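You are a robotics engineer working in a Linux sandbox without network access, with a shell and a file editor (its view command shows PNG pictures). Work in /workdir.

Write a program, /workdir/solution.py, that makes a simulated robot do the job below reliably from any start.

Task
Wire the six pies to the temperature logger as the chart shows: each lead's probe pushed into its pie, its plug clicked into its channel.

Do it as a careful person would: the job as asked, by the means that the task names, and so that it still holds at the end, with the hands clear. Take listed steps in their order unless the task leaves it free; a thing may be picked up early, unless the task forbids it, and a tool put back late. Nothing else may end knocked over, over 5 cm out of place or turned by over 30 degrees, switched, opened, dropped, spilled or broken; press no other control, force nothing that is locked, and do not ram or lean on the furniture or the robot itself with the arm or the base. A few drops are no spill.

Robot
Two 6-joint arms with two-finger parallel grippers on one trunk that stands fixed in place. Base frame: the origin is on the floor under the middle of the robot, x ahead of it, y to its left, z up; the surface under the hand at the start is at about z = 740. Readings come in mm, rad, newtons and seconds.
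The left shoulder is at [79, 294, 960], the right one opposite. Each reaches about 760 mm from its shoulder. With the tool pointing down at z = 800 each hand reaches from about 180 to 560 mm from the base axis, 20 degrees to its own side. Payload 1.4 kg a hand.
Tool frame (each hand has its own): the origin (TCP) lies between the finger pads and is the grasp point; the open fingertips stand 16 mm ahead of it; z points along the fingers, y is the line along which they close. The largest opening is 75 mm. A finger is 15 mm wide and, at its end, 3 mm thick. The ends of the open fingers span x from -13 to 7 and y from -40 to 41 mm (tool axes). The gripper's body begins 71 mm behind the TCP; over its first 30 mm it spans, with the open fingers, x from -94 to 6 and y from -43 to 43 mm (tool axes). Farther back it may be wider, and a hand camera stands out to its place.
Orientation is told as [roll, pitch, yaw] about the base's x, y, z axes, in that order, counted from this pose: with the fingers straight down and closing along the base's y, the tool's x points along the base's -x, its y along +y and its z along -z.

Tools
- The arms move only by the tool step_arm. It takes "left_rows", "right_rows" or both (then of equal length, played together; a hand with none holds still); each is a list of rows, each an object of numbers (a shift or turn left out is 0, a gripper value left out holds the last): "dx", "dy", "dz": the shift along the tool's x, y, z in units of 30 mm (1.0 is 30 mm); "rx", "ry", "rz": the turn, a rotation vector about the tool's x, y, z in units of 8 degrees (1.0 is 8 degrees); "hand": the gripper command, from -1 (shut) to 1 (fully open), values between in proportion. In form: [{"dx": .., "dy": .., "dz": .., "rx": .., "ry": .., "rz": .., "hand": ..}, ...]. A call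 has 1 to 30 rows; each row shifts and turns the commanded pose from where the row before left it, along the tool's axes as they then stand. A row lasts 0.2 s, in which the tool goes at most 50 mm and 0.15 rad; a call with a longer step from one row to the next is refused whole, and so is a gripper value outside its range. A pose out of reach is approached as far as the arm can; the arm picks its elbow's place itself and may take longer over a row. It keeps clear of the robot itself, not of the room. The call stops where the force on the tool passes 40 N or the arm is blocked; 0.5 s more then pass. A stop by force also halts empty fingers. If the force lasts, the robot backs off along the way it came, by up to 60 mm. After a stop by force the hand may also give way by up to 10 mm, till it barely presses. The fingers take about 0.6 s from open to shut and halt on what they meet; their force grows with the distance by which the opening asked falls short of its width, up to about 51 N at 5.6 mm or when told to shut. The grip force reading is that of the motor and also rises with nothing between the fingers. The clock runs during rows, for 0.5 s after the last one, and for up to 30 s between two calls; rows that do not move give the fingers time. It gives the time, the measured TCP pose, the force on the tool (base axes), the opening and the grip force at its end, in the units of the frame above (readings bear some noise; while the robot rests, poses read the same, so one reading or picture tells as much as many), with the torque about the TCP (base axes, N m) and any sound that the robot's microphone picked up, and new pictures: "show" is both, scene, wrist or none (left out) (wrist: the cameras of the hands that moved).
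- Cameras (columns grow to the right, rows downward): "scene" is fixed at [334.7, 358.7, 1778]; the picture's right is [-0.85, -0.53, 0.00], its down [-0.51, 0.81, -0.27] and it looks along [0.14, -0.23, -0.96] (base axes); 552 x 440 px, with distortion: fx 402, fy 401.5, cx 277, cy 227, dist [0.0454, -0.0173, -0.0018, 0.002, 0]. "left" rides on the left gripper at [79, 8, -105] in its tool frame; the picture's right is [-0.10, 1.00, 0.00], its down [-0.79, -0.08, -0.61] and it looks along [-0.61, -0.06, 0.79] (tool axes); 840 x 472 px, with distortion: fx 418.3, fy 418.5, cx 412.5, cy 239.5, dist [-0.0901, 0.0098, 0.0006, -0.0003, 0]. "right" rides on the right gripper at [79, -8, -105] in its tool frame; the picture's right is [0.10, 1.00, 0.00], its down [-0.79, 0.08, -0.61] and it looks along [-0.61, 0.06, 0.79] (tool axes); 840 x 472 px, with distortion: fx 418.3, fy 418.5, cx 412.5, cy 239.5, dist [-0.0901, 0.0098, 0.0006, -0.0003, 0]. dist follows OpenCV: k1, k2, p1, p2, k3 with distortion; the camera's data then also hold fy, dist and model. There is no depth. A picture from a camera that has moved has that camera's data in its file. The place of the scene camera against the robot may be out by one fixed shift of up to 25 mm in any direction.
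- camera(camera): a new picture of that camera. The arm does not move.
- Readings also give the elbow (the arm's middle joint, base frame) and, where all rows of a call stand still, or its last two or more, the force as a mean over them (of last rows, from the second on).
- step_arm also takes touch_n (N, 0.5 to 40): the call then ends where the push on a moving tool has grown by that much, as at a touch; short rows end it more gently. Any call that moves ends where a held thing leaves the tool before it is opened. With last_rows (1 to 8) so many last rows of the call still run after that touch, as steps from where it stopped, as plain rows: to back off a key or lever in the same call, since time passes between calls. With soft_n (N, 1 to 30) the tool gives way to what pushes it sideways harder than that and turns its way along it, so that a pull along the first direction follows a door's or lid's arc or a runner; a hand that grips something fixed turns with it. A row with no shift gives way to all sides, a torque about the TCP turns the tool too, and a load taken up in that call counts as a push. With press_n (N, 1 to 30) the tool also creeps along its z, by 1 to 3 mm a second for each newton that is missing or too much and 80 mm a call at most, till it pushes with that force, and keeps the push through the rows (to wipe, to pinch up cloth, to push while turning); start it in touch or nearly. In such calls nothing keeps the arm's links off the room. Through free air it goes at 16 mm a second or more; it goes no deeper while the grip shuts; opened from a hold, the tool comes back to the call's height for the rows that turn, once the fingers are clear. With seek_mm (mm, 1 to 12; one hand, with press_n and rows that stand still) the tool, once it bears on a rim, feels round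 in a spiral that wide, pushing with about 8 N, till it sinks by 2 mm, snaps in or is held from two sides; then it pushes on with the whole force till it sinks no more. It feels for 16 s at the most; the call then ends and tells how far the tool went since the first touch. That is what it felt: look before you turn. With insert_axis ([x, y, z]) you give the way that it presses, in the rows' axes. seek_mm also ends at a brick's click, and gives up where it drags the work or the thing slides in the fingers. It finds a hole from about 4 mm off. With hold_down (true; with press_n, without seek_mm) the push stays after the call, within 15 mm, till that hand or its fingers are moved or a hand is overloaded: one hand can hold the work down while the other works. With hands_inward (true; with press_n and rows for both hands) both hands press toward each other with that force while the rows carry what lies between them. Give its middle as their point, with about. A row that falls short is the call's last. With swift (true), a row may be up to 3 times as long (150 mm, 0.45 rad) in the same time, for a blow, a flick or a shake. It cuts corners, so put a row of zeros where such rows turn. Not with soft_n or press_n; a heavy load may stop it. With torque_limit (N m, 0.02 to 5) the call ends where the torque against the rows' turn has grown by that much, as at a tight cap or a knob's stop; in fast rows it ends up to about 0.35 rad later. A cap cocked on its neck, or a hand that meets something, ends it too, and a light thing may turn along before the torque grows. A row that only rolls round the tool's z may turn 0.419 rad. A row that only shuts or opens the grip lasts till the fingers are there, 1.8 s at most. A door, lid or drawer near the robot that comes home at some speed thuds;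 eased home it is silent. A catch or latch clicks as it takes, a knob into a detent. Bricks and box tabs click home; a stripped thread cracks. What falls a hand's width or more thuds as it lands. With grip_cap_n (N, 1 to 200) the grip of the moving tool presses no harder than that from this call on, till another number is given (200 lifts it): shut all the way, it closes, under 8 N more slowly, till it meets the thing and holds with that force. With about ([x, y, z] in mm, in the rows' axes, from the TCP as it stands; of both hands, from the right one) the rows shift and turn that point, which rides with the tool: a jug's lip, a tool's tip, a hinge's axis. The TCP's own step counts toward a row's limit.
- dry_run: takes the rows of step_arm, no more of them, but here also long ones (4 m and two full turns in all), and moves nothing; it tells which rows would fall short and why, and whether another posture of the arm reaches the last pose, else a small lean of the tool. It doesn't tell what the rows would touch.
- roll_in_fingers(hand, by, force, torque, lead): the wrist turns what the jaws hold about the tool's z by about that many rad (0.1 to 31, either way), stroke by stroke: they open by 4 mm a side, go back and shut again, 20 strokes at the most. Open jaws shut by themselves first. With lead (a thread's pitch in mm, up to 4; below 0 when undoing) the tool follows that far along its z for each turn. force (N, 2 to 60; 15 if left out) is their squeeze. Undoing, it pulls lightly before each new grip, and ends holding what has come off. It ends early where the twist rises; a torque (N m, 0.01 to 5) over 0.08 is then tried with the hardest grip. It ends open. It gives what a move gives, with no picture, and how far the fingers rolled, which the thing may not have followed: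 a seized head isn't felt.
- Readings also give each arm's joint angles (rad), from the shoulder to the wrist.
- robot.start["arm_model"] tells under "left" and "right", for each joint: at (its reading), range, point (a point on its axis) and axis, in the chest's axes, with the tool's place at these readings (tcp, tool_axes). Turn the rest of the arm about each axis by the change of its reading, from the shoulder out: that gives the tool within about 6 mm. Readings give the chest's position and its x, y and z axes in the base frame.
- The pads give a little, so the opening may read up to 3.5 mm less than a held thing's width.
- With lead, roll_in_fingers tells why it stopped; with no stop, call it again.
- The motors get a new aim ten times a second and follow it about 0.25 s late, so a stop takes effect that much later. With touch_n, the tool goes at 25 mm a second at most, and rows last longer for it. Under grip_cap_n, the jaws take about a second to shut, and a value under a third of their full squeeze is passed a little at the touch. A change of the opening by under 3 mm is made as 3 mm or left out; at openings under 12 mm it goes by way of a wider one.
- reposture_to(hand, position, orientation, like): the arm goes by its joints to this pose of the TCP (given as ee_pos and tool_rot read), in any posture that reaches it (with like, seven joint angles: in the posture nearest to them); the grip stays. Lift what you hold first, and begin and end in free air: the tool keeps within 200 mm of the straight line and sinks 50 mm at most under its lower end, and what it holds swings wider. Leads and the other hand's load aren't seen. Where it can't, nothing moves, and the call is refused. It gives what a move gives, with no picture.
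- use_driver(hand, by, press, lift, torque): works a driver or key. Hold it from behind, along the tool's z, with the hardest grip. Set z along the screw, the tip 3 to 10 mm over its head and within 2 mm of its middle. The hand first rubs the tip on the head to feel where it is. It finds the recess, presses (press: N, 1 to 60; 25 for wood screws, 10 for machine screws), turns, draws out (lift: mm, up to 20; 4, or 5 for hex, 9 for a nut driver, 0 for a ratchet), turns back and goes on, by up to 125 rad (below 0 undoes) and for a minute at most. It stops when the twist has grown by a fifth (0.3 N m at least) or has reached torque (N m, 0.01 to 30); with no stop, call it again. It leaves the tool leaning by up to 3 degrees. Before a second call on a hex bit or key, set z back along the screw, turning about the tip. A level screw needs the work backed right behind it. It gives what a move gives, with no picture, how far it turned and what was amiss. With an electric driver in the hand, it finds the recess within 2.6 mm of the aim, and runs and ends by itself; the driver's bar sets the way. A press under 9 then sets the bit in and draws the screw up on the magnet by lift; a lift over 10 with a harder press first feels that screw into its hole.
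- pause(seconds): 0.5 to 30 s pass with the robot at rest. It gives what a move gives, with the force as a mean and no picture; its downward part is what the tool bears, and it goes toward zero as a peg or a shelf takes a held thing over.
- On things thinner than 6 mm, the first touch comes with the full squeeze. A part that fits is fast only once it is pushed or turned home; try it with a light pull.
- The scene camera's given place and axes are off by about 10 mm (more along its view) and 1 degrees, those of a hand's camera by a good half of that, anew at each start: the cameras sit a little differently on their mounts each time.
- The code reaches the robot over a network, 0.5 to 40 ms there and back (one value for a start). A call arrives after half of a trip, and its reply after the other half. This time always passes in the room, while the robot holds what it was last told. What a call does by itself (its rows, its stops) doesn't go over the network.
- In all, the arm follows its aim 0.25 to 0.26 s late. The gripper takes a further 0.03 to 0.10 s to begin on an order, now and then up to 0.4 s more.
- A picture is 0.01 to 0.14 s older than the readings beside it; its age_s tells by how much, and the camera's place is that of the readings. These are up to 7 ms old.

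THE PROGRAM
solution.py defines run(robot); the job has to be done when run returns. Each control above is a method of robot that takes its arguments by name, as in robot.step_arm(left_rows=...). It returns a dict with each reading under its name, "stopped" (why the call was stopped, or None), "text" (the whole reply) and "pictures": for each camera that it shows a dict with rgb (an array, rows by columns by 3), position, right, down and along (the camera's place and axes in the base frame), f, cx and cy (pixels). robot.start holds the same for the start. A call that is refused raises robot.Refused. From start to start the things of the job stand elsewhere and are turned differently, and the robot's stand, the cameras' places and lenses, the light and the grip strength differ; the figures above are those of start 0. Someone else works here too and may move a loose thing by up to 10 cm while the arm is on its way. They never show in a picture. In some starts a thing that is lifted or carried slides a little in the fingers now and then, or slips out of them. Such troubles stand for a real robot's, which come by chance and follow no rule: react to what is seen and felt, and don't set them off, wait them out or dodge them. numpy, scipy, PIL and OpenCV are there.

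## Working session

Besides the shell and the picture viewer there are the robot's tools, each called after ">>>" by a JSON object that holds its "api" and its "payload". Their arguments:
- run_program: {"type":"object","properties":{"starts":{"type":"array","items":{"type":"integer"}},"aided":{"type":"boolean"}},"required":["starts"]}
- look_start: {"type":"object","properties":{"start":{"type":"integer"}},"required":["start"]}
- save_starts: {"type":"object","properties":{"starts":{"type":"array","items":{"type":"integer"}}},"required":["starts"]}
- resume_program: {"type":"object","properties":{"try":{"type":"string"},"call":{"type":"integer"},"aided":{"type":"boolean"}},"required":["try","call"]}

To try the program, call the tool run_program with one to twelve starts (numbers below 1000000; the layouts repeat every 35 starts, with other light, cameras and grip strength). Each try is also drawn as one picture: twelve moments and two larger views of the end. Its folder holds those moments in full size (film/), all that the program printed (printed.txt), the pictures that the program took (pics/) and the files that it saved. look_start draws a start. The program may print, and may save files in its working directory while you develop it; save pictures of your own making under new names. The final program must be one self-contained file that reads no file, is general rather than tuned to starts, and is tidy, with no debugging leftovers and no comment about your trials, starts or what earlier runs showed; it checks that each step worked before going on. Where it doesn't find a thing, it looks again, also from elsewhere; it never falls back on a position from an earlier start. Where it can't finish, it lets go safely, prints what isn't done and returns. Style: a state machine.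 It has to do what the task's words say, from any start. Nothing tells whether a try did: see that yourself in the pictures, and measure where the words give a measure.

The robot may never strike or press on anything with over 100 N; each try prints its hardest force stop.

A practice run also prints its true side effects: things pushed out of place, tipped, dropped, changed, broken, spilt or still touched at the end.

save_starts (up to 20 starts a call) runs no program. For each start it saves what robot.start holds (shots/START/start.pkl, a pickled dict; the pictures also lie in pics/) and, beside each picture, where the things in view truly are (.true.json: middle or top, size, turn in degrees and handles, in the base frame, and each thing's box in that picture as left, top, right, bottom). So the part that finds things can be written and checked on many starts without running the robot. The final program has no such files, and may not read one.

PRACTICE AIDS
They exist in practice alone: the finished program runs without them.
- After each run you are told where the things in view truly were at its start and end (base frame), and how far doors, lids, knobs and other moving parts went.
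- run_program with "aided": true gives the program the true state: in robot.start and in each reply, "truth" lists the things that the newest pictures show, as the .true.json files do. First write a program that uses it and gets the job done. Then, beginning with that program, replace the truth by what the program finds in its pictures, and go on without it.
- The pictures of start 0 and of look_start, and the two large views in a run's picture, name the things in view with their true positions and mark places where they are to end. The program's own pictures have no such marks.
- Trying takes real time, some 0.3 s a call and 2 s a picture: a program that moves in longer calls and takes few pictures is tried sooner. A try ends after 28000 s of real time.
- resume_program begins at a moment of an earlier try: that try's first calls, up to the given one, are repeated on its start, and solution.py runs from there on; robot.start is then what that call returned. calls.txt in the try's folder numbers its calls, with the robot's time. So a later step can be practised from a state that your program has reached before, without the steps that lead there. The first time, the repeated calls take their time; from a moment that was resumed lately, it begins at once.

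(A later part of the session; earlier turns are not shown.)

View /workdir/tmp/m.png

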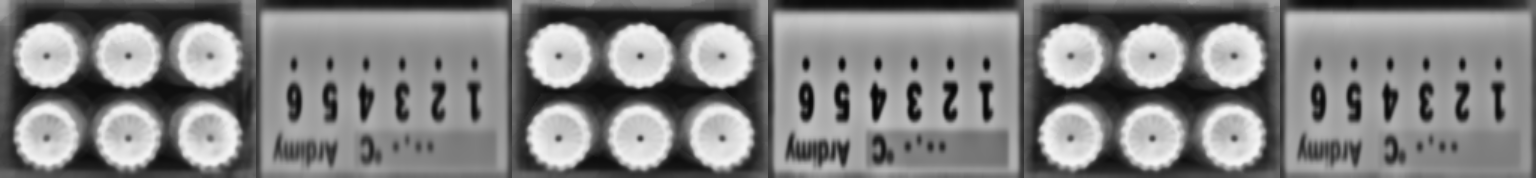

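```bash
cd /workdir; wc -l dev/*.py; cat dev/p1_geom.py dev/p2_arm.py
```

```text
     3 dev/build.py
  1635 dev/core.py
    66 dev/ev.py
    83 dev/harness.py
    38 dev/kin.py
    37 dev/lib.py
    16 dev/mont.py
   311 dev/p1_geom.py
   336 dev/p2_arm.py
   276 dev/p3_ends.py
   224 dev/p4_survey.py
   122 dev/p5_pick.py
   107 dev/p6_pivot.py
   153 dev/p7_insert.py
   106 dev/p8_job.py
    22 dev/t1.py
    13 dev/t10.py
    11 dev/t11.py
    16 dev/t12.py
    15 dev/t13.py
    19 dev/t14.py
    18 dev/t15.py
    16 dev/t16.py
    12 dev/t17.py
    12 dev/t18.py
    17 dev/t19.py
    54 dev/t2.py
     8 dev/t20.py
    19 dev/t21.py
    15 dev/t22.py
    14 dev/t23.py
     8 dev/t24.py
    12 dev/t25.py
    22 dev/t26.py
    13 dev/t3.py
    71 dev/t4.py
    40 dev/t5.py
    75 dev/t6.py
    27 dev/t7.py
    26 dev/t8.py
    19 dev/t9.py
    55 dev/vis0.py
  4162 total
import copy
import itertools

import cv2
import numpy as np
from scipy.optimize import least_squares
from scipy.spatial.transform import Rotation
import harness as H  # dev

# Lengths are in mm, in the base frame unless said otherwise.
TABLE_Z = 740.0
PIE_Z = 791.6                    # height of the pies' holes
SOCKET_Z = PIE_Z + 3.4           # height of the logger's top
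PIE_PITCH, SOCKET_PITCH = 82.0, 36.0
PIE_GRID = PIE_PITCH * np.array([[x, y, 0] for x in (.5, -.5) for y in (1, 0, -1)])   # A..F
SOCKET_ROW = SOCKET_PITCH * np.array([[0, 2.5 - i, 0] for i in range(6)])             # 1..6
FINGERTIP = np.array([6.0, 1.5, 15.5])   # corner seen by the hand's camera, y beyond half the opening
FULL_OPENING = 75.0
UP = np.array([0.0, 0.0, 1.0])
FINGERS_DOWN = np.diag([-1.0, 1.0, -1.0])


# ---------------------------------------------------------------- geometry

def unit(v):
    v = np.asarray(v, float)
    return v / np.maximum(np.linalg.norm(v, axis=-1, keepdims=True), 1e-9)


def norm(v):
    return np.linalg.norm(v, axis=-1)


def rot(w):
    """Rotation matrices of rotation vectors."""
    w = np.asarray(w, float)
    return Rotation.from_rotvec(w.reshape(-1, 3)).as_matrix().reshape(w.shape + (3,))


def rotvec(R):
    return Rotation.from_matrix(R.reshape(-1, 3, 3)).as_rotvec().reshape(R.shape[:-1])


def turn(R, v):
    return (R @ np.asarray(v, float)[..., None])[..., 0]


def inverse(R):
    return np.swapaxes(R, -1, -2)


def orthonormal(columns):
    u, _, v = np.linalg.svd(np.array(columns, float).T)
    return u @ v


def about_z(degrees):
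    return rot(np.multiply.outer(np.radians(degrees), UP))


def about_y(degrees):
    return rot(np.multiply.outer(np.radians(degrees), [0, 1, 0]))


def leaning(yaw, tilt):
    """Tool axes with the fingers leaning from straight down toward the compass direction yaw."""
    return about_z(yaw) @ about_y(-np.asarray(tilt)) @ FINGERS_DOWN


def heading(v):
    return np.degrees(np.arctan2(v[..., 1], v[..., 0]))


def angle_between(a, b):
    return np.degrees(np.arccos(np.clip(np.sum(unit(a) * unit(b), -1), -1, 1)))


def placed(points, pose, z):
    """Points of a thing that stands at pose = (x, y, yaw) at height z."""
    return points @ about_z(pose[2]).T + [pose[0], pose[1], z]


def plane_grid(x0, x1, y0, y1, z, step):
    x, y = np.meshgrid(np.arange(x0, x1, step), np.arange(y0, y1, step), indexing="ij")
    return np.stack([x, y, np.full(x.shape, float(z))], -1)


# ---------------------------------------------------------------- arm model

class Kinematics:
    """The nominal arm; every method works on stacks of postures."""

    def __init__(self, model, chest):
        self.used = [i for i, axis in enumerate(model["axis"]) if np.any(axis)]
        self.at = np.array(model["at"])[self.used]
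        self.low, self.high = np.array(model["range"])[self.used].T
        self.points = np.array(model["point"])[self.used] + chest
        self.axes = unit(np.array(model["axis"])[self.used])
        self.tcp = np.array(model["tcp"]) + chest
        self.tool = orthonormal(model["tool_axes"])

    def forward(self, q):
        """TCP, tool axes, and a point on and the direction of each joint's axis."""
        q = np.asarray(q, float)
        turns = rot((q - self.at)[..., None] * self.axes)
        R = np.broadcast_to(np.eye(3), q.shape[:-1] + (3, 3))
        t = np.zeros(q.shape[:-1] + (3,))
        points, axes = [], []
        for k in range(6):
            points.append(R @ self.points[k] + t)
            axes.append(R @ self.axes[k])
            R = R @ turns[..., k, :, :]
            t = points[-1] - R @ self.points[k]
        return R @ self.tcp + t, R @ self.tool, np.stack(points, -2), np.stack(axes, -2)

    def solve(self, p, R, start=None):
        """Joint angles for poses, and their distance (rad) from the limits: below 0 if out of reach."""
        shape = np.broadcast_shapes(np.shape(p)[:-1], np.shape(R)[:-2])
        q = np.broadcast_to(self.at if start is None else start, shape + (6,)).copy()
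        weight = np.array([1, 1, 1, 200, 200, 200.0])
        for _ in range(30):
            now_p, now_R, points, axes = self.forward(q)
            error = np.concatenate([p - now_p, rotvec(R @ inverse(now_R))], -1) * weight
            if norm(error).max() < .03:
                break
            Jt = np.concatenate([np.cross(axes, now_p[..., None, :] - points), axes], -1) * weight
            step = np.linalg.solve(Jt @ inverse(Jt) + 30 * np.eye(6), Jt @ error[..., None])[..., 0]
            step /= np.maximum(1, np.abs(step).max(-1, keepdims=True) / .4)
            q = np.clip(q + step, self.low, self.high)
        room = np.minimum(q - self.low, self.high - q)
        room[..., 2] = np.minimum(room[..., 2], .5 * (q[..., 2] - .3))     # a stretched elbow is a limit too
        return q, np.where(norm(error) < 1, room.min(-1), -.01 * norm(error))


class Posture:
    """What the error model needs to know of joint angles q, last moved in the given directions."""

    MIDDLE = np.array([.5, .5, 1.3, 1.1, 1.57, 0])

    def __init__(self, kin, q, direction):
        p, R, self.points, self.axes = kin.forward(q)
        P, A = self.points, self.axes
        masses = [(1.0, (P[..., 1, :] + P[..., 2, :]) / 2), (.9, (P[..., 2, :] + P[..., 3, :]) / 2),
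                  (.4, P[..., 4, :]), (.4, P[..., 5, :]), (.7, p + R @ [-40, 0, -90])]
        torque = np.zeros(np.shape(q))
        for link, (mass, centre) in enumerate(masses):
            moment = np.cross(centre[..., None, :] - P, -9.81e-3 * mass * UP)
            torque += np.sum(moment * A, -1) * (np.arange(6) <= link + 1)
        d = q - self.MIDDLE
        self.terms = np.stack([np.ones_like(d), d, np.sin(2 * d), np.cos(2 * d), torque,
                               np.tanh(torque / .1), direction + 0 * d], -2)
        along = np.stack([np.broadcast_to([1.0, 0, 0], p.shape), A[..., 0, :], unit(P[..., 2, :] - P[..., 1, :]),
                          A[..., 4, :], A[..., 3, :], A[..., 4, :]], -2)
        self.across = np.stack([along, np.cross(A, along)], -3)


class Errors:
    """How the true arm and its camera differ from their readings; a vector with a prior.

    It holds the camera's mount, a shift of the arm's base, each joint's angle error as a sum
    of the terms of Posture, and the skew of each joint's axis. Angles are in degrees."""

    MEAN = np.concatenate([np.zeros(9), np.zeros(24), [0, 0, .3, .3, 0, 0], [0, .05, 0, .1, .05, .05],
                           [-.11, -.04, 0, -.03, -.08, -.02], np.zeros(12)])
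    SPREAD = np.concatenate([[7, 7, 9, .9, .9, .9, 1.5, 1.5, 1.5], [2] * 6, [.9] * 6, [.3] * 12,
                             [.01, .2, .3, .6, .5, .3], [.01, .1, .1, .2, .25, .4], [.04] * 6, [.4] * 12])

    def __init__(self, values):
        self.values = values

    def correct(self, posture, p, R):
        """True pose of something on the hand that is read at (p, R)."""
        x = self.values
        angle = np.sum(posture.terms * x[9:51].reshape(7, 6), -2)
        skew = np.sum(posture.across * x[51:].reshape(2, 6, 1), -3)
        turns = rot(np.radians(posture.axes * angle[..., None] + skew))
        for k in range(5, -1, -1):
            pivot = posture.points[..., k, :]
            p, R = pivot + turn(turns[..., k, :, :], p - pivot), turns[..., k, :, :] @ R
        return p + x[6:9], R

    def mounted(self, p, R):
        """Pose of the camera that is said to be at (p, R), as it really sits on its mount."""
        return p + R @ self.values[:3], R @ rot(np.radians(self.values[3:6]))


# ---------------------------------------------------------------- pictures

class View:
    """A picture with its camera's lens and pose (pos, and R with the columns right, down, along)."""

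    def __init__(self, picture):
        self.rgb = picture["rgb"]
        self.focal = np.array([picture["f"], picture.get("fy", picture["f"])])
        self.centre = np.array([picture["cx"], picture["cy"]])
        self.dist = np.array(picture.get("dist", np.zeros(5)), float)
        self.pos = np.array(picture["position"], float)
        self.R = orthonormal([picture["right"], picture["down"], picture["along"]])

    def pixels(self, local):
        z = np.maximum(local[..., 2], 1e-3)
        x, y = local[..., 0] / z, local[..., 1] / z
        r2 = np.minimum(x * x + y * y, 2.5)
        k1, k2, p1, p2, k3 = self.dist
        gain = 1 + r2 * (k1 + r2 * (k2 + r2 * k3))
        return np.stack([x * gain + 2 * p1 * x * y + p2 * (r2 + 2 * x * x),
                         y * gain + p1 * (r2 + 2 * y * y) + 2 * p2 * x * y], -1) * self.focal + self.centre

    def project(self, points):
        return self.pixels((np.asarray(points, float) - self.pos) @ self.R)

    def inside(self, uv, border=1):
        size = np.array(self.rgb.shape[1::-1])
        return np.all((uv >= border) & (uv <= size - 1 - border), -1)

    def rays(self, uv):
        K = np.array([[self.focal[0], 0, self.centre[0]], [0, self.focal[1], self.centre[1]], [0, 0, 1]])
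        xy = cv2.undistortPoints(np.array(uv, float).reshape(-1, 1, 2), K, self.dist).reshape(-1, 2)
        return unit(np.c_[xy, np.ones(len(xy))] @ self.R.T).reshape(np.shape(uv)[:-1] + (3,))

    def on_plane(self, uv, z):
        rays = self.rays(uv)
        return self.pos + rays * ((z - self.pos[2]) / rays[..., 2])[..., None]

    def sample(self, points, image=None):
        """The picture's values at a 2-D array of points, and which of them are in view."""
        uv = self.project(points).astype(np.float32)
        image = self.rgb if image is None else image
        return cv2.remap(image, uv[..., 0], uv[..., 1], cv2.INTER_LINEAR), self.inside(uv)
< truncated lines 304-423 >
...mera.pos - p) @ R, R.T @ camera.R
        self.wood = wood_colour(camera.rgb)
        self.fingertips = []          # (point in the tool frame, pixel)
        self.sightings = []           # views in which holes were measured

    def read(self, reply):
        name = self.name
        self.q = np.array(reply[name + "_joint angles"])[self.kin.used]
        R = Rotation.from_euler("xyz", reply[name + "_tool_rot"]).as_matrix() @ FINGERS_DOWN
        self.read_pose = np.array(reply[name + "_ee_pos"], float), R
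        self.force = np.array(reply[name + "_force"], float)
        self.torque = np.array(reply[name + "_ft_torque"], float)
        self.width, self.squeeze = reply[name + "_width"], reply[name + "_gripper_force"]
        if self.turning_point is None:
            self.turning_point = self.q
        travel = self.q - self.turning_point
        self.direction = np.clip(self.direction + np.where(np.abs(travel) > .004, travel / .006, 0), -1, 1)
        self.turning_point = np.where(np.abs(travel) > .004, self.q, self.turning_point)

    @property
    def pose(self):
        return self.errors.correct(Posture(self.kin, self.q, self.direction), *self.read_pose)

    @property
    def camera_mount(self):
        """The camera's true place and axes in the tool frame."""
        return self.errors.mounted(*self.mount)

    def reading_for(self, p, R):
        """Pose to command, joint angles and room to the limits for true poses."""
        aim_p, aim_R, q = np.asarray(p, float), R, self.q
        for _ in range(3):
            q, _ = self.kin.solve(aim_p, aim_R, q)
            direction = np.clip(self.direction + (q - self.q) / .006, -1, 1)
            true_p, true_R = self.errors.correct(Posture(self.kin, q, direction), aim_p, aim_R)
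            aim_p, aim_R = aim_p + p - true_p, R @ inverse(true_R) @ aim_R
        q, room = self.kin.solve(aim_p, aim_R, q)
        return aim_p, aim_R, q, np.minimum(room, room_from_frame(aim_p, aim_R))

    def room(self, p, R):
        return self.reading_for(p, R)[3]

    def path(self, waypoints, step=44.0):
        """Poses to command, a row apart, through true waypoints: straight, or by the joints where they must."""
        poses, (p0, R0), q0 = [], self.commanded, self.q
        for p, R in waypoints:
            p1, R1, q1, room = self.reading_for(p, R)
            if room < 0:
                raise Trouble("a pose is out of the %s arm's reach" % self.name)
            swing = rotvec(R0.T @ R1)
            n = max(1, int(np.ceil(max(norm(p1 - p0) / step, norm(swing) / min(.13, step / 150)))))
            share = np.arange(1, n + 1)[:, None] / n
            ps, Rs = p0 + share * (p1 - p0), R0 @ rot(share * swing)
            if n > 2 and self.kin.solve(ps, Rs, q0 + share * (q1 - q0))[1].min() < .005:
                share = np.arange(1, 2 * n + 1)[:, None] / (2 * n)
                ps, Rs = self.kin.forward(q0 + share * (q1 - q0))[:2]
                ps[-1], Rs[-1] = p1, R1
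            poses += zip(ps, Rs)
            p0, R0, q0 = p1, R1, q1
        return poses

    def in_short_steps(self, poses):
        """The poses to command, with more between them where a row would be too long."""
        steps = []
        for (p0, R0), (p1, R1) in zip([self.commanded] + poses, poses):
            swing = rotvec(R0.T @ R1)
            n = int(max(norm(p1 - p0) / 46, norm(swing) / .14)) + 1
            steps += [(p0 + k / n * (p1 - p0), R0 @ rot(k / n * swing)) for k in range(1, n + 1)]
        return steps

    def rows(self, poses, opening=None):
        """Rows of step_arm that lead through poses to command."""
        rows = []
        for p, R in poses:
            p0, R0 = self.commanded
            values = np.r_[(p - p0) @ R0 / 30, np.degrees(rotvec(R0.T @ R)) / 8]
            rows.append(dict(zip(("dx", "dy", "dz", "rx", "ry", "rz"), map(float, values))))
            if opening is not None:
                rows[-1]["hand"] = 2 * opening / FULL_OPENING - 1
            self.commanded = p, R
        return rows

    def move(self, *waypoints, step=44.0, opening=None, **options):
        return self.rig.drive({self: self.path(waypoints, step)}, opening, **options)

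    def joints_for(self, pose):
        return self.kin.solve(*pose, self.q)[0]

    def learn_sag(self, way, trust):
        """Note how far the joints hang from their aims, having last moved the given way (-1 to 1)."""
        trailing = self.joints_for(self.commanded) - self.joints_for(self.read_pose)
        self.sag = self.sag + trust * (trailing - STICKING * way - self.sag)

    def reading_near(self, p, R):
        """The pose that will be read at a true pose nearby."""
        now_p, now_R = self.pose
        return self.read_pose[0] + p - now_p, R @ now_R.T @ self.read_pose[1]

    def nudge(self, p, R, free=True, step=10.0):
        """A short move to a true pose that allows for the joints' sag and friction."""
        q, goal = self.joints_for(self.read_pose), self.joints_for(self.reading_near(p, R))
        way = np.sign(goal - q) * (np.abs(goal - q) > .0005)
        distance = norm(p - self.pose[0])
        shares = np.r_[np.linspace(0, 1, 2 + int(distance / step))[1:], 1]
        aims = q + shares[:, None] * (goal - q) + self.sag + STICKING * way
        reply = self.rig.drive({self: list(zip(*self.kin.forward(aims)[:2]))}, contact=True)
        if free and not reply["stopped"]:
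            self.learn_sag(way, .5 * np.abs(way))
        H.log("nudge", self.name, f"asked {distance:.1f} left", p - self.pose[0], "F", self.force)  # dev
        return reply

    def settle(self, p, R, tolerance=.6, rounds=3):
        """Bring the tool close to a true pose nearby."""
        for _ in range(rounds):
            if norm(self.pose[0] - p) > tolerance:
                self.nudge(p, R)

    def press(self, read_pose, forces, point=np.zeros(3)):
        """Command the tool to stay at a read pose and push with one force after the other at a point of the tool."""
        q = self.joints_for(read_pose)
        p, R, points, axes = self.kin.forward(q)
        torques = np.asarray(forces) @ np.cross(axes, (p + R @ point - points) / 1000).T
        aims = q + self.sag + torques / STIFFNESS
        return self.rig.drive({self: list(zip(*self.kin.forward(aims)[:2]))}, contact=True)

    def relax(self):
        """Stop pushing on whatever the tool touches."""
        self.press(self.read_pose, np.zeros((2, 3)))

    def stay(self, rows=1, opening=None, **options):
        return self.rig.drive({self: [self.commanded] * rows}, opening, contact=True, **options)

    def view(self, picture):
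        view = View(picture)
        view.arm, view.q, view.direction = self, self.q, self.direction
        view.width, view.read_pose = self.width, (view.pos, view.R)
        view.wood, view.mount = self.wood, self.camera_mount
        self.locate(view)
        return view

    def locate(self, view):
        posture = Posture(self.kin, view.q, view.direction)
        view.pos, view.R = self.errors.correct(posture, *self.errors.mounted(*view.read_pose))

    def look(self):
        reply = self.rig.robot.camera(camera=self.name)
        view = self.view(reply["pictures"][self.name])
        H.seen(view)  # dev
        return view

    def measure_fingertips(self, view):
        p, R = self.camera_mount
        for sign in (-1, 1):
            point = (FINGERTIP + [0, view.width / 2, 0]) * [1, sign, 1]
            pixel = find_fingertip(view.rgb, view.pixels((point - p) @ R))
            if pixel is not None:
                self.fingertips.append((point, pixel))


class Rig:
    """Both arms, and the tin and the logger by which they are calibrated."""

    def __init__(self, robot):
        self.robot = robot
        self.arms = self.left, self.right = Arm(self, "left"), Arm(self, "right")
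        self.lens = View(robot.start["pictures"]["left"])
        self.tin = self.logger = None        # x, y, yaw
        self.tops = None
        self.standing = set()                # the holes in which ends stand
        self.snapped = False                 # whether a snap has been heard since this was cleared

    def other(self, arm):
        return self.right if arm is self.left else self.left

    def drive(self, paths, opening=None, contact=False, **options):
        """Play paths of one or both arms; the last call's reply. A stop is Trouble unless contact is meant."""
        before = {arm: arm.commanded for arm in paths}
        paths = {arm: arm.in_short_steps(path) for arm, path in paths.items()}
        count = max(map(len, paths.values()))
        for first in range(0, count, 30):
            rows = {arm.name + "_rows": arm.rows((path + path[-1:] * count)[first:min(first + 30, count)], opening)
                    for arm, path in paths.items()}
            reply = self.robot.step_arm(**rows, **options)
            for arm in self.arms:
                arm.read(reply)
            self.snapped |= "snap" in reply["text"]
            if reply["stopped"]:
                break
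        for arm, path in paths.items():
            (p, R), (aim_p, aim_R) = arm.read_pose, arm.commanded
            if reply["stopped"] or not contact and (norm(p - aim_p) > 20 or norm(rotvec(R.T @ aim_R)) > .09):
                H.log("RESYNC", arm.name, reply["stopped"], p - aim_p)  # dev
                arm.commanded, arm.sag = arm.read_pose, np.zeros(6)
            elif not contact:
                way = np.tanh((arm.joints_for(path[-1]) - arm.joints_for(([before[arm]] + path)[-2])) / STICKING)
                arm.learn_sag(way, float(np.abs(way).max() > .5))
        if reply["stopped"] and not contact:
            raise Trouble(reply["stopped"])
        return reply

    @property
    def holes(self):
        """Pies A to F, then sockets 1 to 6."""
        return self.holes_at(self.tin, self.logger)

    @staticmethod
    def holes_at(tin, logger):
        return np.vstack([placed(PIE_GRID, tin, PIE_Z), placed(SOCKET_ROW, logger, SOCKET_Z)])

    def boxes(self):
        """Pose, lowest and highest corner of the tin, its pies, the logger and the chart behind it."""
        return [(self.tin, [-96, -128, TABLE_Z], [81, 128, 777]), (self.tin, [-74, -115, 777], [74, 115, 795]),
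                (self.logger, [-30, -123, TABLE_Z], [60, 123, SOCKET_Z]), (self.logger, [85, -165, TABLE_Z], [150, 165, 950])]

    def clearance(self, points):
        """Distance of points from the boxes and the standing ends; below 0 inside them."""
        distances = []
        for hole in self.holes[list(self.standing)]:
            offset = points - hole
            offset[..., 2] = np.maximum(offset[..., 2] - 42, 0)
            distances.append(norm(offset) - BODY_RADIUS)
        for pose, low, high in self.boxes():
            local = (points - [pose[0], pose[1], 0]) @ about_z(pose[2])
            outside = np.maximum(low - local, local - high)
            distances.append(norm(np.maximum(outside, 0)) + np.minimum(outside.max(-1), 0))
        return np.min(distances, 0)

    def calibrate(self):
        """Fit both arms' errors and the places of tin and logger to everything that was measured."""
        size = len(Errors.MEAN)
        data = []
        for arm in self.arms:
            views = arm.sightings
            seen = [(i, k, uv) for i, view in enumerate(views) for k, uv in view.holes.items()]
            stack = lambda get: np.array([get(view) for view in views])
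            posture = Posture(arm.kin, stack(lambda v: v.q), stack(lambda v: v.direction)) if views else None
            data.append((posture, stack(lambda v: v.read_pose[0]), stack(lambda v: v.read_pose[1]),
                         [np.array(c) for c in zip(*seen)], [np.array(c) for c in zip(*arm.fingertips)]))
        places = np.r_[self.tin, self.logger]

        def misfit(x, which):
            posture, p, R, seen, tips = data[which]
            scaled = x[6 + which * size:][:size]
            errors, parts = Errors(Errors.MEAN + scaled * Errors.SPREAD), [np.zeros((0, 2))]
            if seen:
                p, R = errors.correct(posture, *errors.mounted(p, R))
                index, hole, uv = seen
                points = self.holes_at(x[:3], x[3:6])[hole]
                parts.append((self.lens.pixels(turn(inverse(R[index]), points - p[index])) - uv) / .7)
            if tips:
                p, R = errors.mounted(*self.arms[which].mount)
                parts.append((self.lens.pixels((tips[0] - p) @ R) - tips[1]) / .5)
            r = np.vstack(parts).ravel()
            return np.r_[r / (1 + r * r / 16) ** .25, scaled]

        x = np.concatenate([places] + [(arm.errors.values - Errors.MEAN) / Errors.SPREAD for arm in self.arms])
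        for _ in range(6):
            normal, gradient = np.diag(np.r_[np.full(6, 1e-3), np.zeros(2 * size)]), np.zeros(len(x))
            for which in (0, 1):
                free = np.r_[:6, 6 + which * size:6 + (which + 1) * size]
                r = misfit(x, which)
                J = np.array([misfit(x + 1e-3 * (np.arange(len(x)) == k), which) - r for k in free]) / 1e-3
                normal[np.ix_(free, free)] += J @ J.T
                gradient[free] += J @ r
            step = np.linalg.solve(normal, gradient)
            x = x - step
            if np.abs(step).max() < .05:
                break
        self.tin, self.logger = x[:3], x[3:6]
        for which, arm in enumerate(self.arms):
            arm.errors = Errors(Errors.MEAN + x[6 + which * size:][:size] * Errors.SPREAD)
            for view in arm.sightings:
                arm.locate(view)

    def fit_view(self, view, points, pixels, spread=(30, 6)):
        """Correct a view's pose by known points; the largest misfit in pixels."""
        p, R = view.pos, view.R

        def misfit(x):
            view.pos, view.R = p + x[:3], rot(np.radians(x[3:])) @ R
            return np.r_[(view.project(points) - pixels).ravel() / .3, x / np.repeat(spread, 3)]

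        misfit(least_squares(misfit, np.zeros(6)).x)
        return norm(view.project(points) - pixels).max()

    def identify_holes(self, view, reach=12.0, warp=.06):
        """Set view.holes = {index in self.holes: pixel} for the holes that the view shows."""
        holes = self.holes
        pixels = [find_holes(view, "pie", self.tin, (85 + reach, 115 + reach)),
                  find_holes(view, "socket", self.logger, (45 + reach, 110 + reach))]
        view.holes = {}
        for first, found, z in ((0, pixels[0], PIE_Z), (6, pixels[1], SOCKET_Z)):
            if len(found) >= 2:
                pairs = match_pattern(holes[first:first + 6], view.on_plane(found, z), reach, warp, 3 + 30 * warp)
                if len(pairs) >= 3:
                    view.holes.update({first + k: found[j] for k, j in pairs.items()})
                    self.fit_view(view, holes[list(view.holes)], np.array(list(view.holes.values())))
                    reach = min(reach, 14)
        return view.holes
```

```bash
cd /workdir; cat dev/p3_ends.py
```

```text
# ---------------------------------------------------------------- the leads' ends in pictures

# Logarithms of red/green and blue/green, less those of the table's wood.
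TINTS = {"wood": (0, 0), "crust": (.3, -.35), "grey": (-.17, .36), "red": (.85, .3), "green": (-.9, -.13),
         "blue": (-.6, 1.0), "purple": (.4, 1.35)}
BODY_RADIUS = 5.9
BODY_LENGTH = {"plug": 27.6, "probe": 33.6}
GRIP_TO_FRONT = {kind: length - 3.2 for kind, length in BODY_LENGTH.items()}
PIN_LENGTH = {"plug": 14.0, "probe": 32.0}
PIN_RADIUS = {"plug": 1.75, "probe": 1.5}
AXIS_Z = TABLE_Z + BODY_RADIUS           # height of the axis of an end that lies on the table


def wood_colour(rgb):
    pixels = rgb[::4, ::4].reshape(-1, 3) + 1.0
    red, blue = np.log(pixels[:, [0, 2]] / pixels[:, [1]]).T
    wood = (red > .05) & (red < .5) & (blue < -.3) & (blue > -.8) & (pixels[:, 1] > 45)
    return np.median(pixels[wood], 0) if wood.sum() > 500 else None


def against_wood(image, wood):
    """Logarithms of a picture's colours less those of the wood nearby, so that shade drops out."""
    ratio = np.log((image + 3) / np.float32(wood + 3))
    small = ratio[::4, ::4]
    weight = np.float32((norm(small[..., [0, 2]] - small[..., [1]]) < .17) & (small[..., 1] > -1.5))[..., None]
    sums = cv2.GaussianBlur(np.dstack([small * weight, weight]), (0, 0), 3.5)
    return ratio - cv2.resize(sums[..., :3] / (sums[..., 3:] + .01), image.shape[1::-1])


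def ramp(x):
    return np.clip(x + .5, 0, 1)


def hand_parts(width):
    """Corners of the convex parts of a gripper in its tool frame: both fingers and the body."""
    finger = np.array([[6, 0, 16], [6, 3.5, 16], [-4, 0, 16], [-4, 3.5, 16], [6, 0, -75], [6, 31, -55],
                       [6, 31, -75], [-80, 0, -58], [-70, 34, -50], [-60, 34, -75]]) + [0, width / 2, 0]
    return [finger, finger * [1, -1, 1], box_corners((-94, -60, -100), (0, 60, -57))]


def in_tool_frame(view):
    """The view with its camera's pose given in the frame of the hand that carries it."""
    view = copy.copy(view)
    view.pos, view.R = view.mount
    return view


def own_hand(view):
    """The parts of the hand that carries the camera, in the frame in which the view's pose is given."""
    p, R = view.mount
    return [view.pos + (part - p) @ R @ view.R.T for part in hand_parts(view.width)]


class End:
    """A probe or plug: the middle of its body's front face, and the direction in which its pin points."""

    def __init__(self, kind, front, axis):
        self.kind, self.front, self.axis = kind, front, axis

    def along(self, distance):
        return self.front + np.multiply.outer(distance, self.axis)

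    @property
    def tip(self):
        return self.along(PIN_LENGTH[self.kind])

    @property
    def middle(self):
        return self.along(-BODY_LENGTH[self.kind] / 2)

    @property
    def grip(self):
        return self.along(-GRIP_TO_FRONT[self.kind])

    def carried(self, p, R):
        """This end, given in the frame (p, R), in the base frame."""
        return End(self.kind, p + turn(R, self.front), turn(R, self.axis))

    def strip(self, view, along, across):
        """Points beside the axis, as a camera sees it."""
        points = self.along(along)
        return points + np.asarray(across)[..., None] * unit(np.cross(points - view.pos, self.axis))


def outline_of(kind):
    """Rows of: along, across, radius by which it bulges along, outward along and across, weight."""
    length, pin, r = BODY_LENGTH[kind], PIN_LENGTH[kind], BODY_RADIUS
    half = [(s, r, 0, 0, 1, 1) for s in np.linspace(2.5 - length, -2, 9)]
    half += [(0, t, np.sqrt((r - .3) ** 2 - t * t), 1, .2, 1.5) for t in (2.8, 3.5, 4.2)]
    half += [(-length, t, -np.sqrt((r - .3) ** 2 - t * t), -1, .2, 2.5) for t in (4.3, 4.8)]
    half += [(-length - s, 3.7 - .105 * s, 0, 0, 1, 1) for s in (4.5, 6.5, 8.5)]
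    half += [(s, PIN_RADIUS[kind], 0, 0, 1, .7) for s in np.linspace(5, pin - 5, 5)] + [(pin - .3, .3, 0, 1, 0, .5)]
    return np.vstack([half, np.array(half) * [1, -1, 1, 1, -1, 1]])


OUTLINES = {kind: outline_of(kind) for kind in BODY_LENGTH}


class Sight:
    """A view in which ends of one colour are sought, leaving out what lies behind the given convex parts.

    An end is sought among those that place(x) gives for stacks of parameters x, scaled to about a mm.
    Of its outline, only what lies less than `back` behind the front face is used."""

    def __init__(self, view, colour, hidden=(), back=50.0):
        self.view, self.back = view, back
        self.image = cv2.GaussianBlur(view.rgb.astype(np.float32), (0, 0), .7)
        self.logs = np.log(self.image + 15) @ np.float32(2 * np.eye(3) - 1 / 3)     # tints count double
        ratio = against_wood(self.image, view.wood)
        tint, brightness = ratio[..., [0, 2]] - ratio[..., [1]], ratio.mean(-1)
        distance = {name: norm(tint - np.float32(centre)) for name, centre in TINTS.items()}

        def share(*names):
            nearest = lambda inside: np.min([d for name, d in distance.items() if (name in names) == inside], 0)
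            return ramp((nearest(False) - nearest(True)) / .3)

        self.neutral = share("grey", "wood")
        if colour == "white":
            self.own = share("grey") * ramp((brightness - .1) / .2)
        elif colour == "black":
            sheen = 2.6 * np.clip(tint[..., 1] - tint[..., 0], 0, .52) ** 2
            self.own = self.neutral * ramp((sheen - .72 - brightness) / .2)
        else:
            self.own = share(colour)
        self.bare = share("wood", "crust") * ramp((brightness + .65) / .25) * ramp((.4 - brightness) / .2)
        self.ratio = ratio  # dev
        self.shown = 1 - np.float32(silhouette(view, hidden))
        self.layers = np.dstack([self.logs, self.own])

    def table(self, kind):
        return OUTLINES[kind][OUTLINES[kind][:, 0] > -self.back]

    def outline(self, end):
        """Points of the outline of a stack of ends, their outward directions, and their weights where in view."""
        along, across, bulge, out_along, out_across, weight = self.table(end.kind).T[..., None]
        axis = end.axis[:, None]
        points = end.front[:, None] + along * axis
        sideways = np.cross(unit(points - self.view.pos), axis)
        sine = np.clip(norm(sideways), .35, 1)[..., None]
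        points = points + (bulge * np.sqrt(1 - sine ** 2) * axis + across * sideways) / sine
        shown, seen = self.view.sample(points, self.shown)
        return points, (out_along * axis + out_across * sideways) / sine, weight[:, 0] * shown * seen

    def quality(self, end):
        """How well the picture shows the outlines of a stack of ends, from 0 to 1, and the share of them in view."""
        points, outward, weight = self.outline(end)
        table = self.table(end.kind)
        inner, outer = (self.view.sample(points + sign * outward, self.layers)[0] for sign in (-1, 1))
        body, side = table[:, 0] < 0, np.int32(table[:, 1] > 0)
        votes = weight[:, None] * (body & (side == [[0], [1]])) + 1e-6
        paint = (votes @ inner / votes.sum(-1, keepdims=True))[:, side]
        unlike = lambda a, b: 1 - 1 / (1 + np.sum((a - b)[..., :3] ** 2, -1) / .12)
        edge = unlike(inner, outer)
        painted = np.maximum(unlike(outer, paint) - unlike(inner, paint), inner[..., 3] - outer[..., 3])
        value = np.where(table[:, 0] <= 0, (edge + painted) * (.3 + .2 * inner[..., 3]), edge)
        seen = weight.sum(1) / table[:, 5].sum()
        return np.sum(value * weight, 1) / table[:, 5].sum() / (.7 * seen + .3), seen

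    def search(self, place, spans):
        """The best parameters on a grid of unit steps, and their quality."""
        trials = np.array(list(itertools.product(*[np.arange(-n, n + 1.0) for n in spans])))
        scores = self.quality(place(trials))[0] - .03 * np.sum((trials / np.maximum(spans, 1)) ** 2, 1)
        return trials[scores.argmax()], scores.max()

    def refine(self, place, x, spread):
        """The end near place(x) whose outline lies on the picture's edges; spread is how far from 0 x may be."""
        for reach in (1.4, 1.0, .8):
            points, outward, weight = (part[0] for part in self.outline(place(x[None])))
            steps = np.linspace(-reach, reach, 15)
            profile = self.view.sample(points[:, None] + steps[:, None] * outward[:, None], self.image)[0]
            slope = norm(np.gradient(profile, steps, axis=1)) ** 4 + 1e-3
            edges = self.view.project(points + (slope @ steps / slope.sum(1))[:, None] * outward)
            normals = self.view.project(points + outward) - self.view.project(points)
            normals *= (np.sqrt(weight) * np.minimum(slope.max(1) ** .25 / 30, 1) / .15 / norm(normals) ** 2)[:, None]
            for _ in range(3):
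                trials = x + .01 * np.eye(len(x) + 1, len(x), -1)
                r = np.sum((self.view.project(self.outline(place(trials))[0]) - edges) * normals, -1)
                J, trust = (r[1:] - r[0]) / .01, 1 / (1 + r[0] ** 2 / 4)
                prior = 1 / np.square(spread)
                x = x - np.linalg.solve(J * trust @ J.T + np.diag(prior), J * trust @ r[0] + prior * x)
        stack = place(x[None])
        end = End(stack.kind, stack.front[0], stack.axis[0])
        end.quality, end.seen = (value[0] for value in self.quality(stack))
        return end

    def band(self, end, layer, first, last, across):
        """A layer's values in rows across the axis, from first to last along it; rows out of view are left out."""
        points = end.strip(self.view, np.arange(first, last)[:, None], [across])
        shown, seen = self.view.sample(points, self.shown)
        seen = (seen & (shown > .5)).all(1)
        return self.view.sample(points, layer)[0][seen if seen.mean() > .5 else seen & False]

    def needle(self, end, first, last):
        """How clearly a thin colourless line runs along the axis ahead of the body, from 0 to 1; NaN if hidden."""
        across = [-3.6, -1.2, -.6, 0, .6, 1.2, 3.6]
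        band, neutral = (self.band(end, layer, first, last, across) for layer in (self.logs, self.neutral))
        band = band[neutral.min(1) > .5]
        contrast = norm(band[:, 1:-1, None] - band[:, None, [0, -1]]).min(2).max(1)
        return ramp((np.median(contrast) - .26) / .24) if len(band) > 2 else np.nan

    def pointing(self, end):
        """Above 0 if what is ahead of the body differs more from it in colour than what is behind it."""
        length = BODY_LENGTH[end.kind]
        bands = [self.band(end, self.logs, first, first + 7, [-1, 0, 1]) for first in (5, -length / 2 - 3, -length - 11)]
        if min(map(len, bands)) == 0:
            return np.nan
        ahead, body, behind = (np.median(band.max(1), 0) for band in bands)
        return np.tanh(norm(ahead - body) - norm(behind - body))


def level_end(kind, middle, yaw):
    """Placing of an end that lies level: along, across, and turned in steps of 4 degrees."""
    def place(x):
        axis = about_z(yaw + 4 * x[:, 2])[..., 0]
        return End(kind, middle + x[:, :2] @ about_z(yaw).T[:2] + axis * BODY_LENGTH[kind] / 2, axis)
    return place


def likely_bodies(sight, middle, half, z):
    """Middles and directions of the blobs in a patch that have the size of an end's body."""
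    grid = plane_grid(middle[0] - half[0], middle[0] + half[0], middle[1] - half[1], middle[1] + half[1], z, 1.5)
    own, seen = sight.view.sample(grid, sight.own * sight.shown)
    offsets = 1.5 * np.stack(np.mgrid[-13:14, -13:14], -1)
    yaws, responses = np.arange(0, 180, 12), []
    for yaw in yaws:
        along, across = np.moveaxis(offsets @ about_z(yaw)[:2, :2], -1, 0)
        strips = [(np.abs(along) < 17) & (np.abs(across - at) < width) for at, width in ((0, 5), (-10, 2), (10, 2))]
        inner, *sides = (cv2.filter2D(own * seen, -1, strip / strip.sum()) for strip in strips)
        responses.append(inner - .45 * np.sum(sides, 0))
    best = np.max(responses, 0)
    for _ in range(6):
        peak = np.unravel_index(best.argmax(), best.shape)
        if best[peak] < .4:
            return
        yaw = yaws[np.argmax([response[peak] for response in responses])]
        yield grid[peak], yaw
        best[np.all(np.abs((grid - grid[peak]) @ about_z(yaw)) < [34, 9, 1], -1)] = 0


def end_at(sight, middle, yaw):
    """The end that best explains a blob, with its score and whether its kind and direction are sure; or None."""
    fits = []
    for kind, flip in itertools.product(BODY_LENGTH, (0, 180)):
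        place = level_end(kind, middle, yaw + flip)
        end = sight.refine(place, sight.search(place, (9, 3, 3))[0], np.full(3, 9.0))
        signs = np.array([sight.needle(end, 5, 11), sight.pointing(end), sight.needle(end, 17, 30) - .5])
        end.score = end.quality + np.nan_to_num(signs) @ [.1, .25, .3 if kind == "probe" else -.3]
        end.in_view = np.isfinite(signs[1:]).all()
        fits.append(end)
    end, second = sorted(fits, key=lambda end: -end.score)[:2]
    across = sight.band(end, sight.own, 3 - BODY_LENGTH[end.kind], -2, [-10, -4, -2, 0, 2, 4, 10])
    across = across.mean(0) if len(across) else np.zeros(7)
    end.filled = np.sort(across[1:6])[2] - .35 * across[[0, 6]].sum()
    end.lead = end.score - second.score
    end.sure = end.in_view and second.in_view and end.seen > .7 and end.lead > .08 and end.quality > .45
    return end if end.score > .5 and end.quality > .33 and end.filled > .5 else None


def lying_ends(sight, middle, half, z=AXIS_Z):
    """The ends that lie level in a patch, the clearest first."""
    ends = filter(None, (end_at(sight, *blob) for blob in likely_bodies(sight, middle, half, z)))
    ends = sorted(ends, key=lambda end: -end.score)
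    return [end for k, end in enumerate(ends) if all(norm(end.middle - other.middle) > 11 for other in ends[:k])]


def near_held(held):
    """Placing near a held end, in the tool frame: along it, across it, toward a finger, swung and skewed."""
    sideways = np.array([0.0, 1, 0])
    across = unit(np.cross(sideways, held.axis))

    def place(x):
        axis = unit(about_y(2 * x[:, 3]) @ held.axis + .04 * x[:, 4:] * sideways)
        return End(held.kind, held.grip + x[:, :3] @ [held.axis, across, sideways] + GRIP_TO_FRONT[held.kind] * axis, axis)
    return place
```

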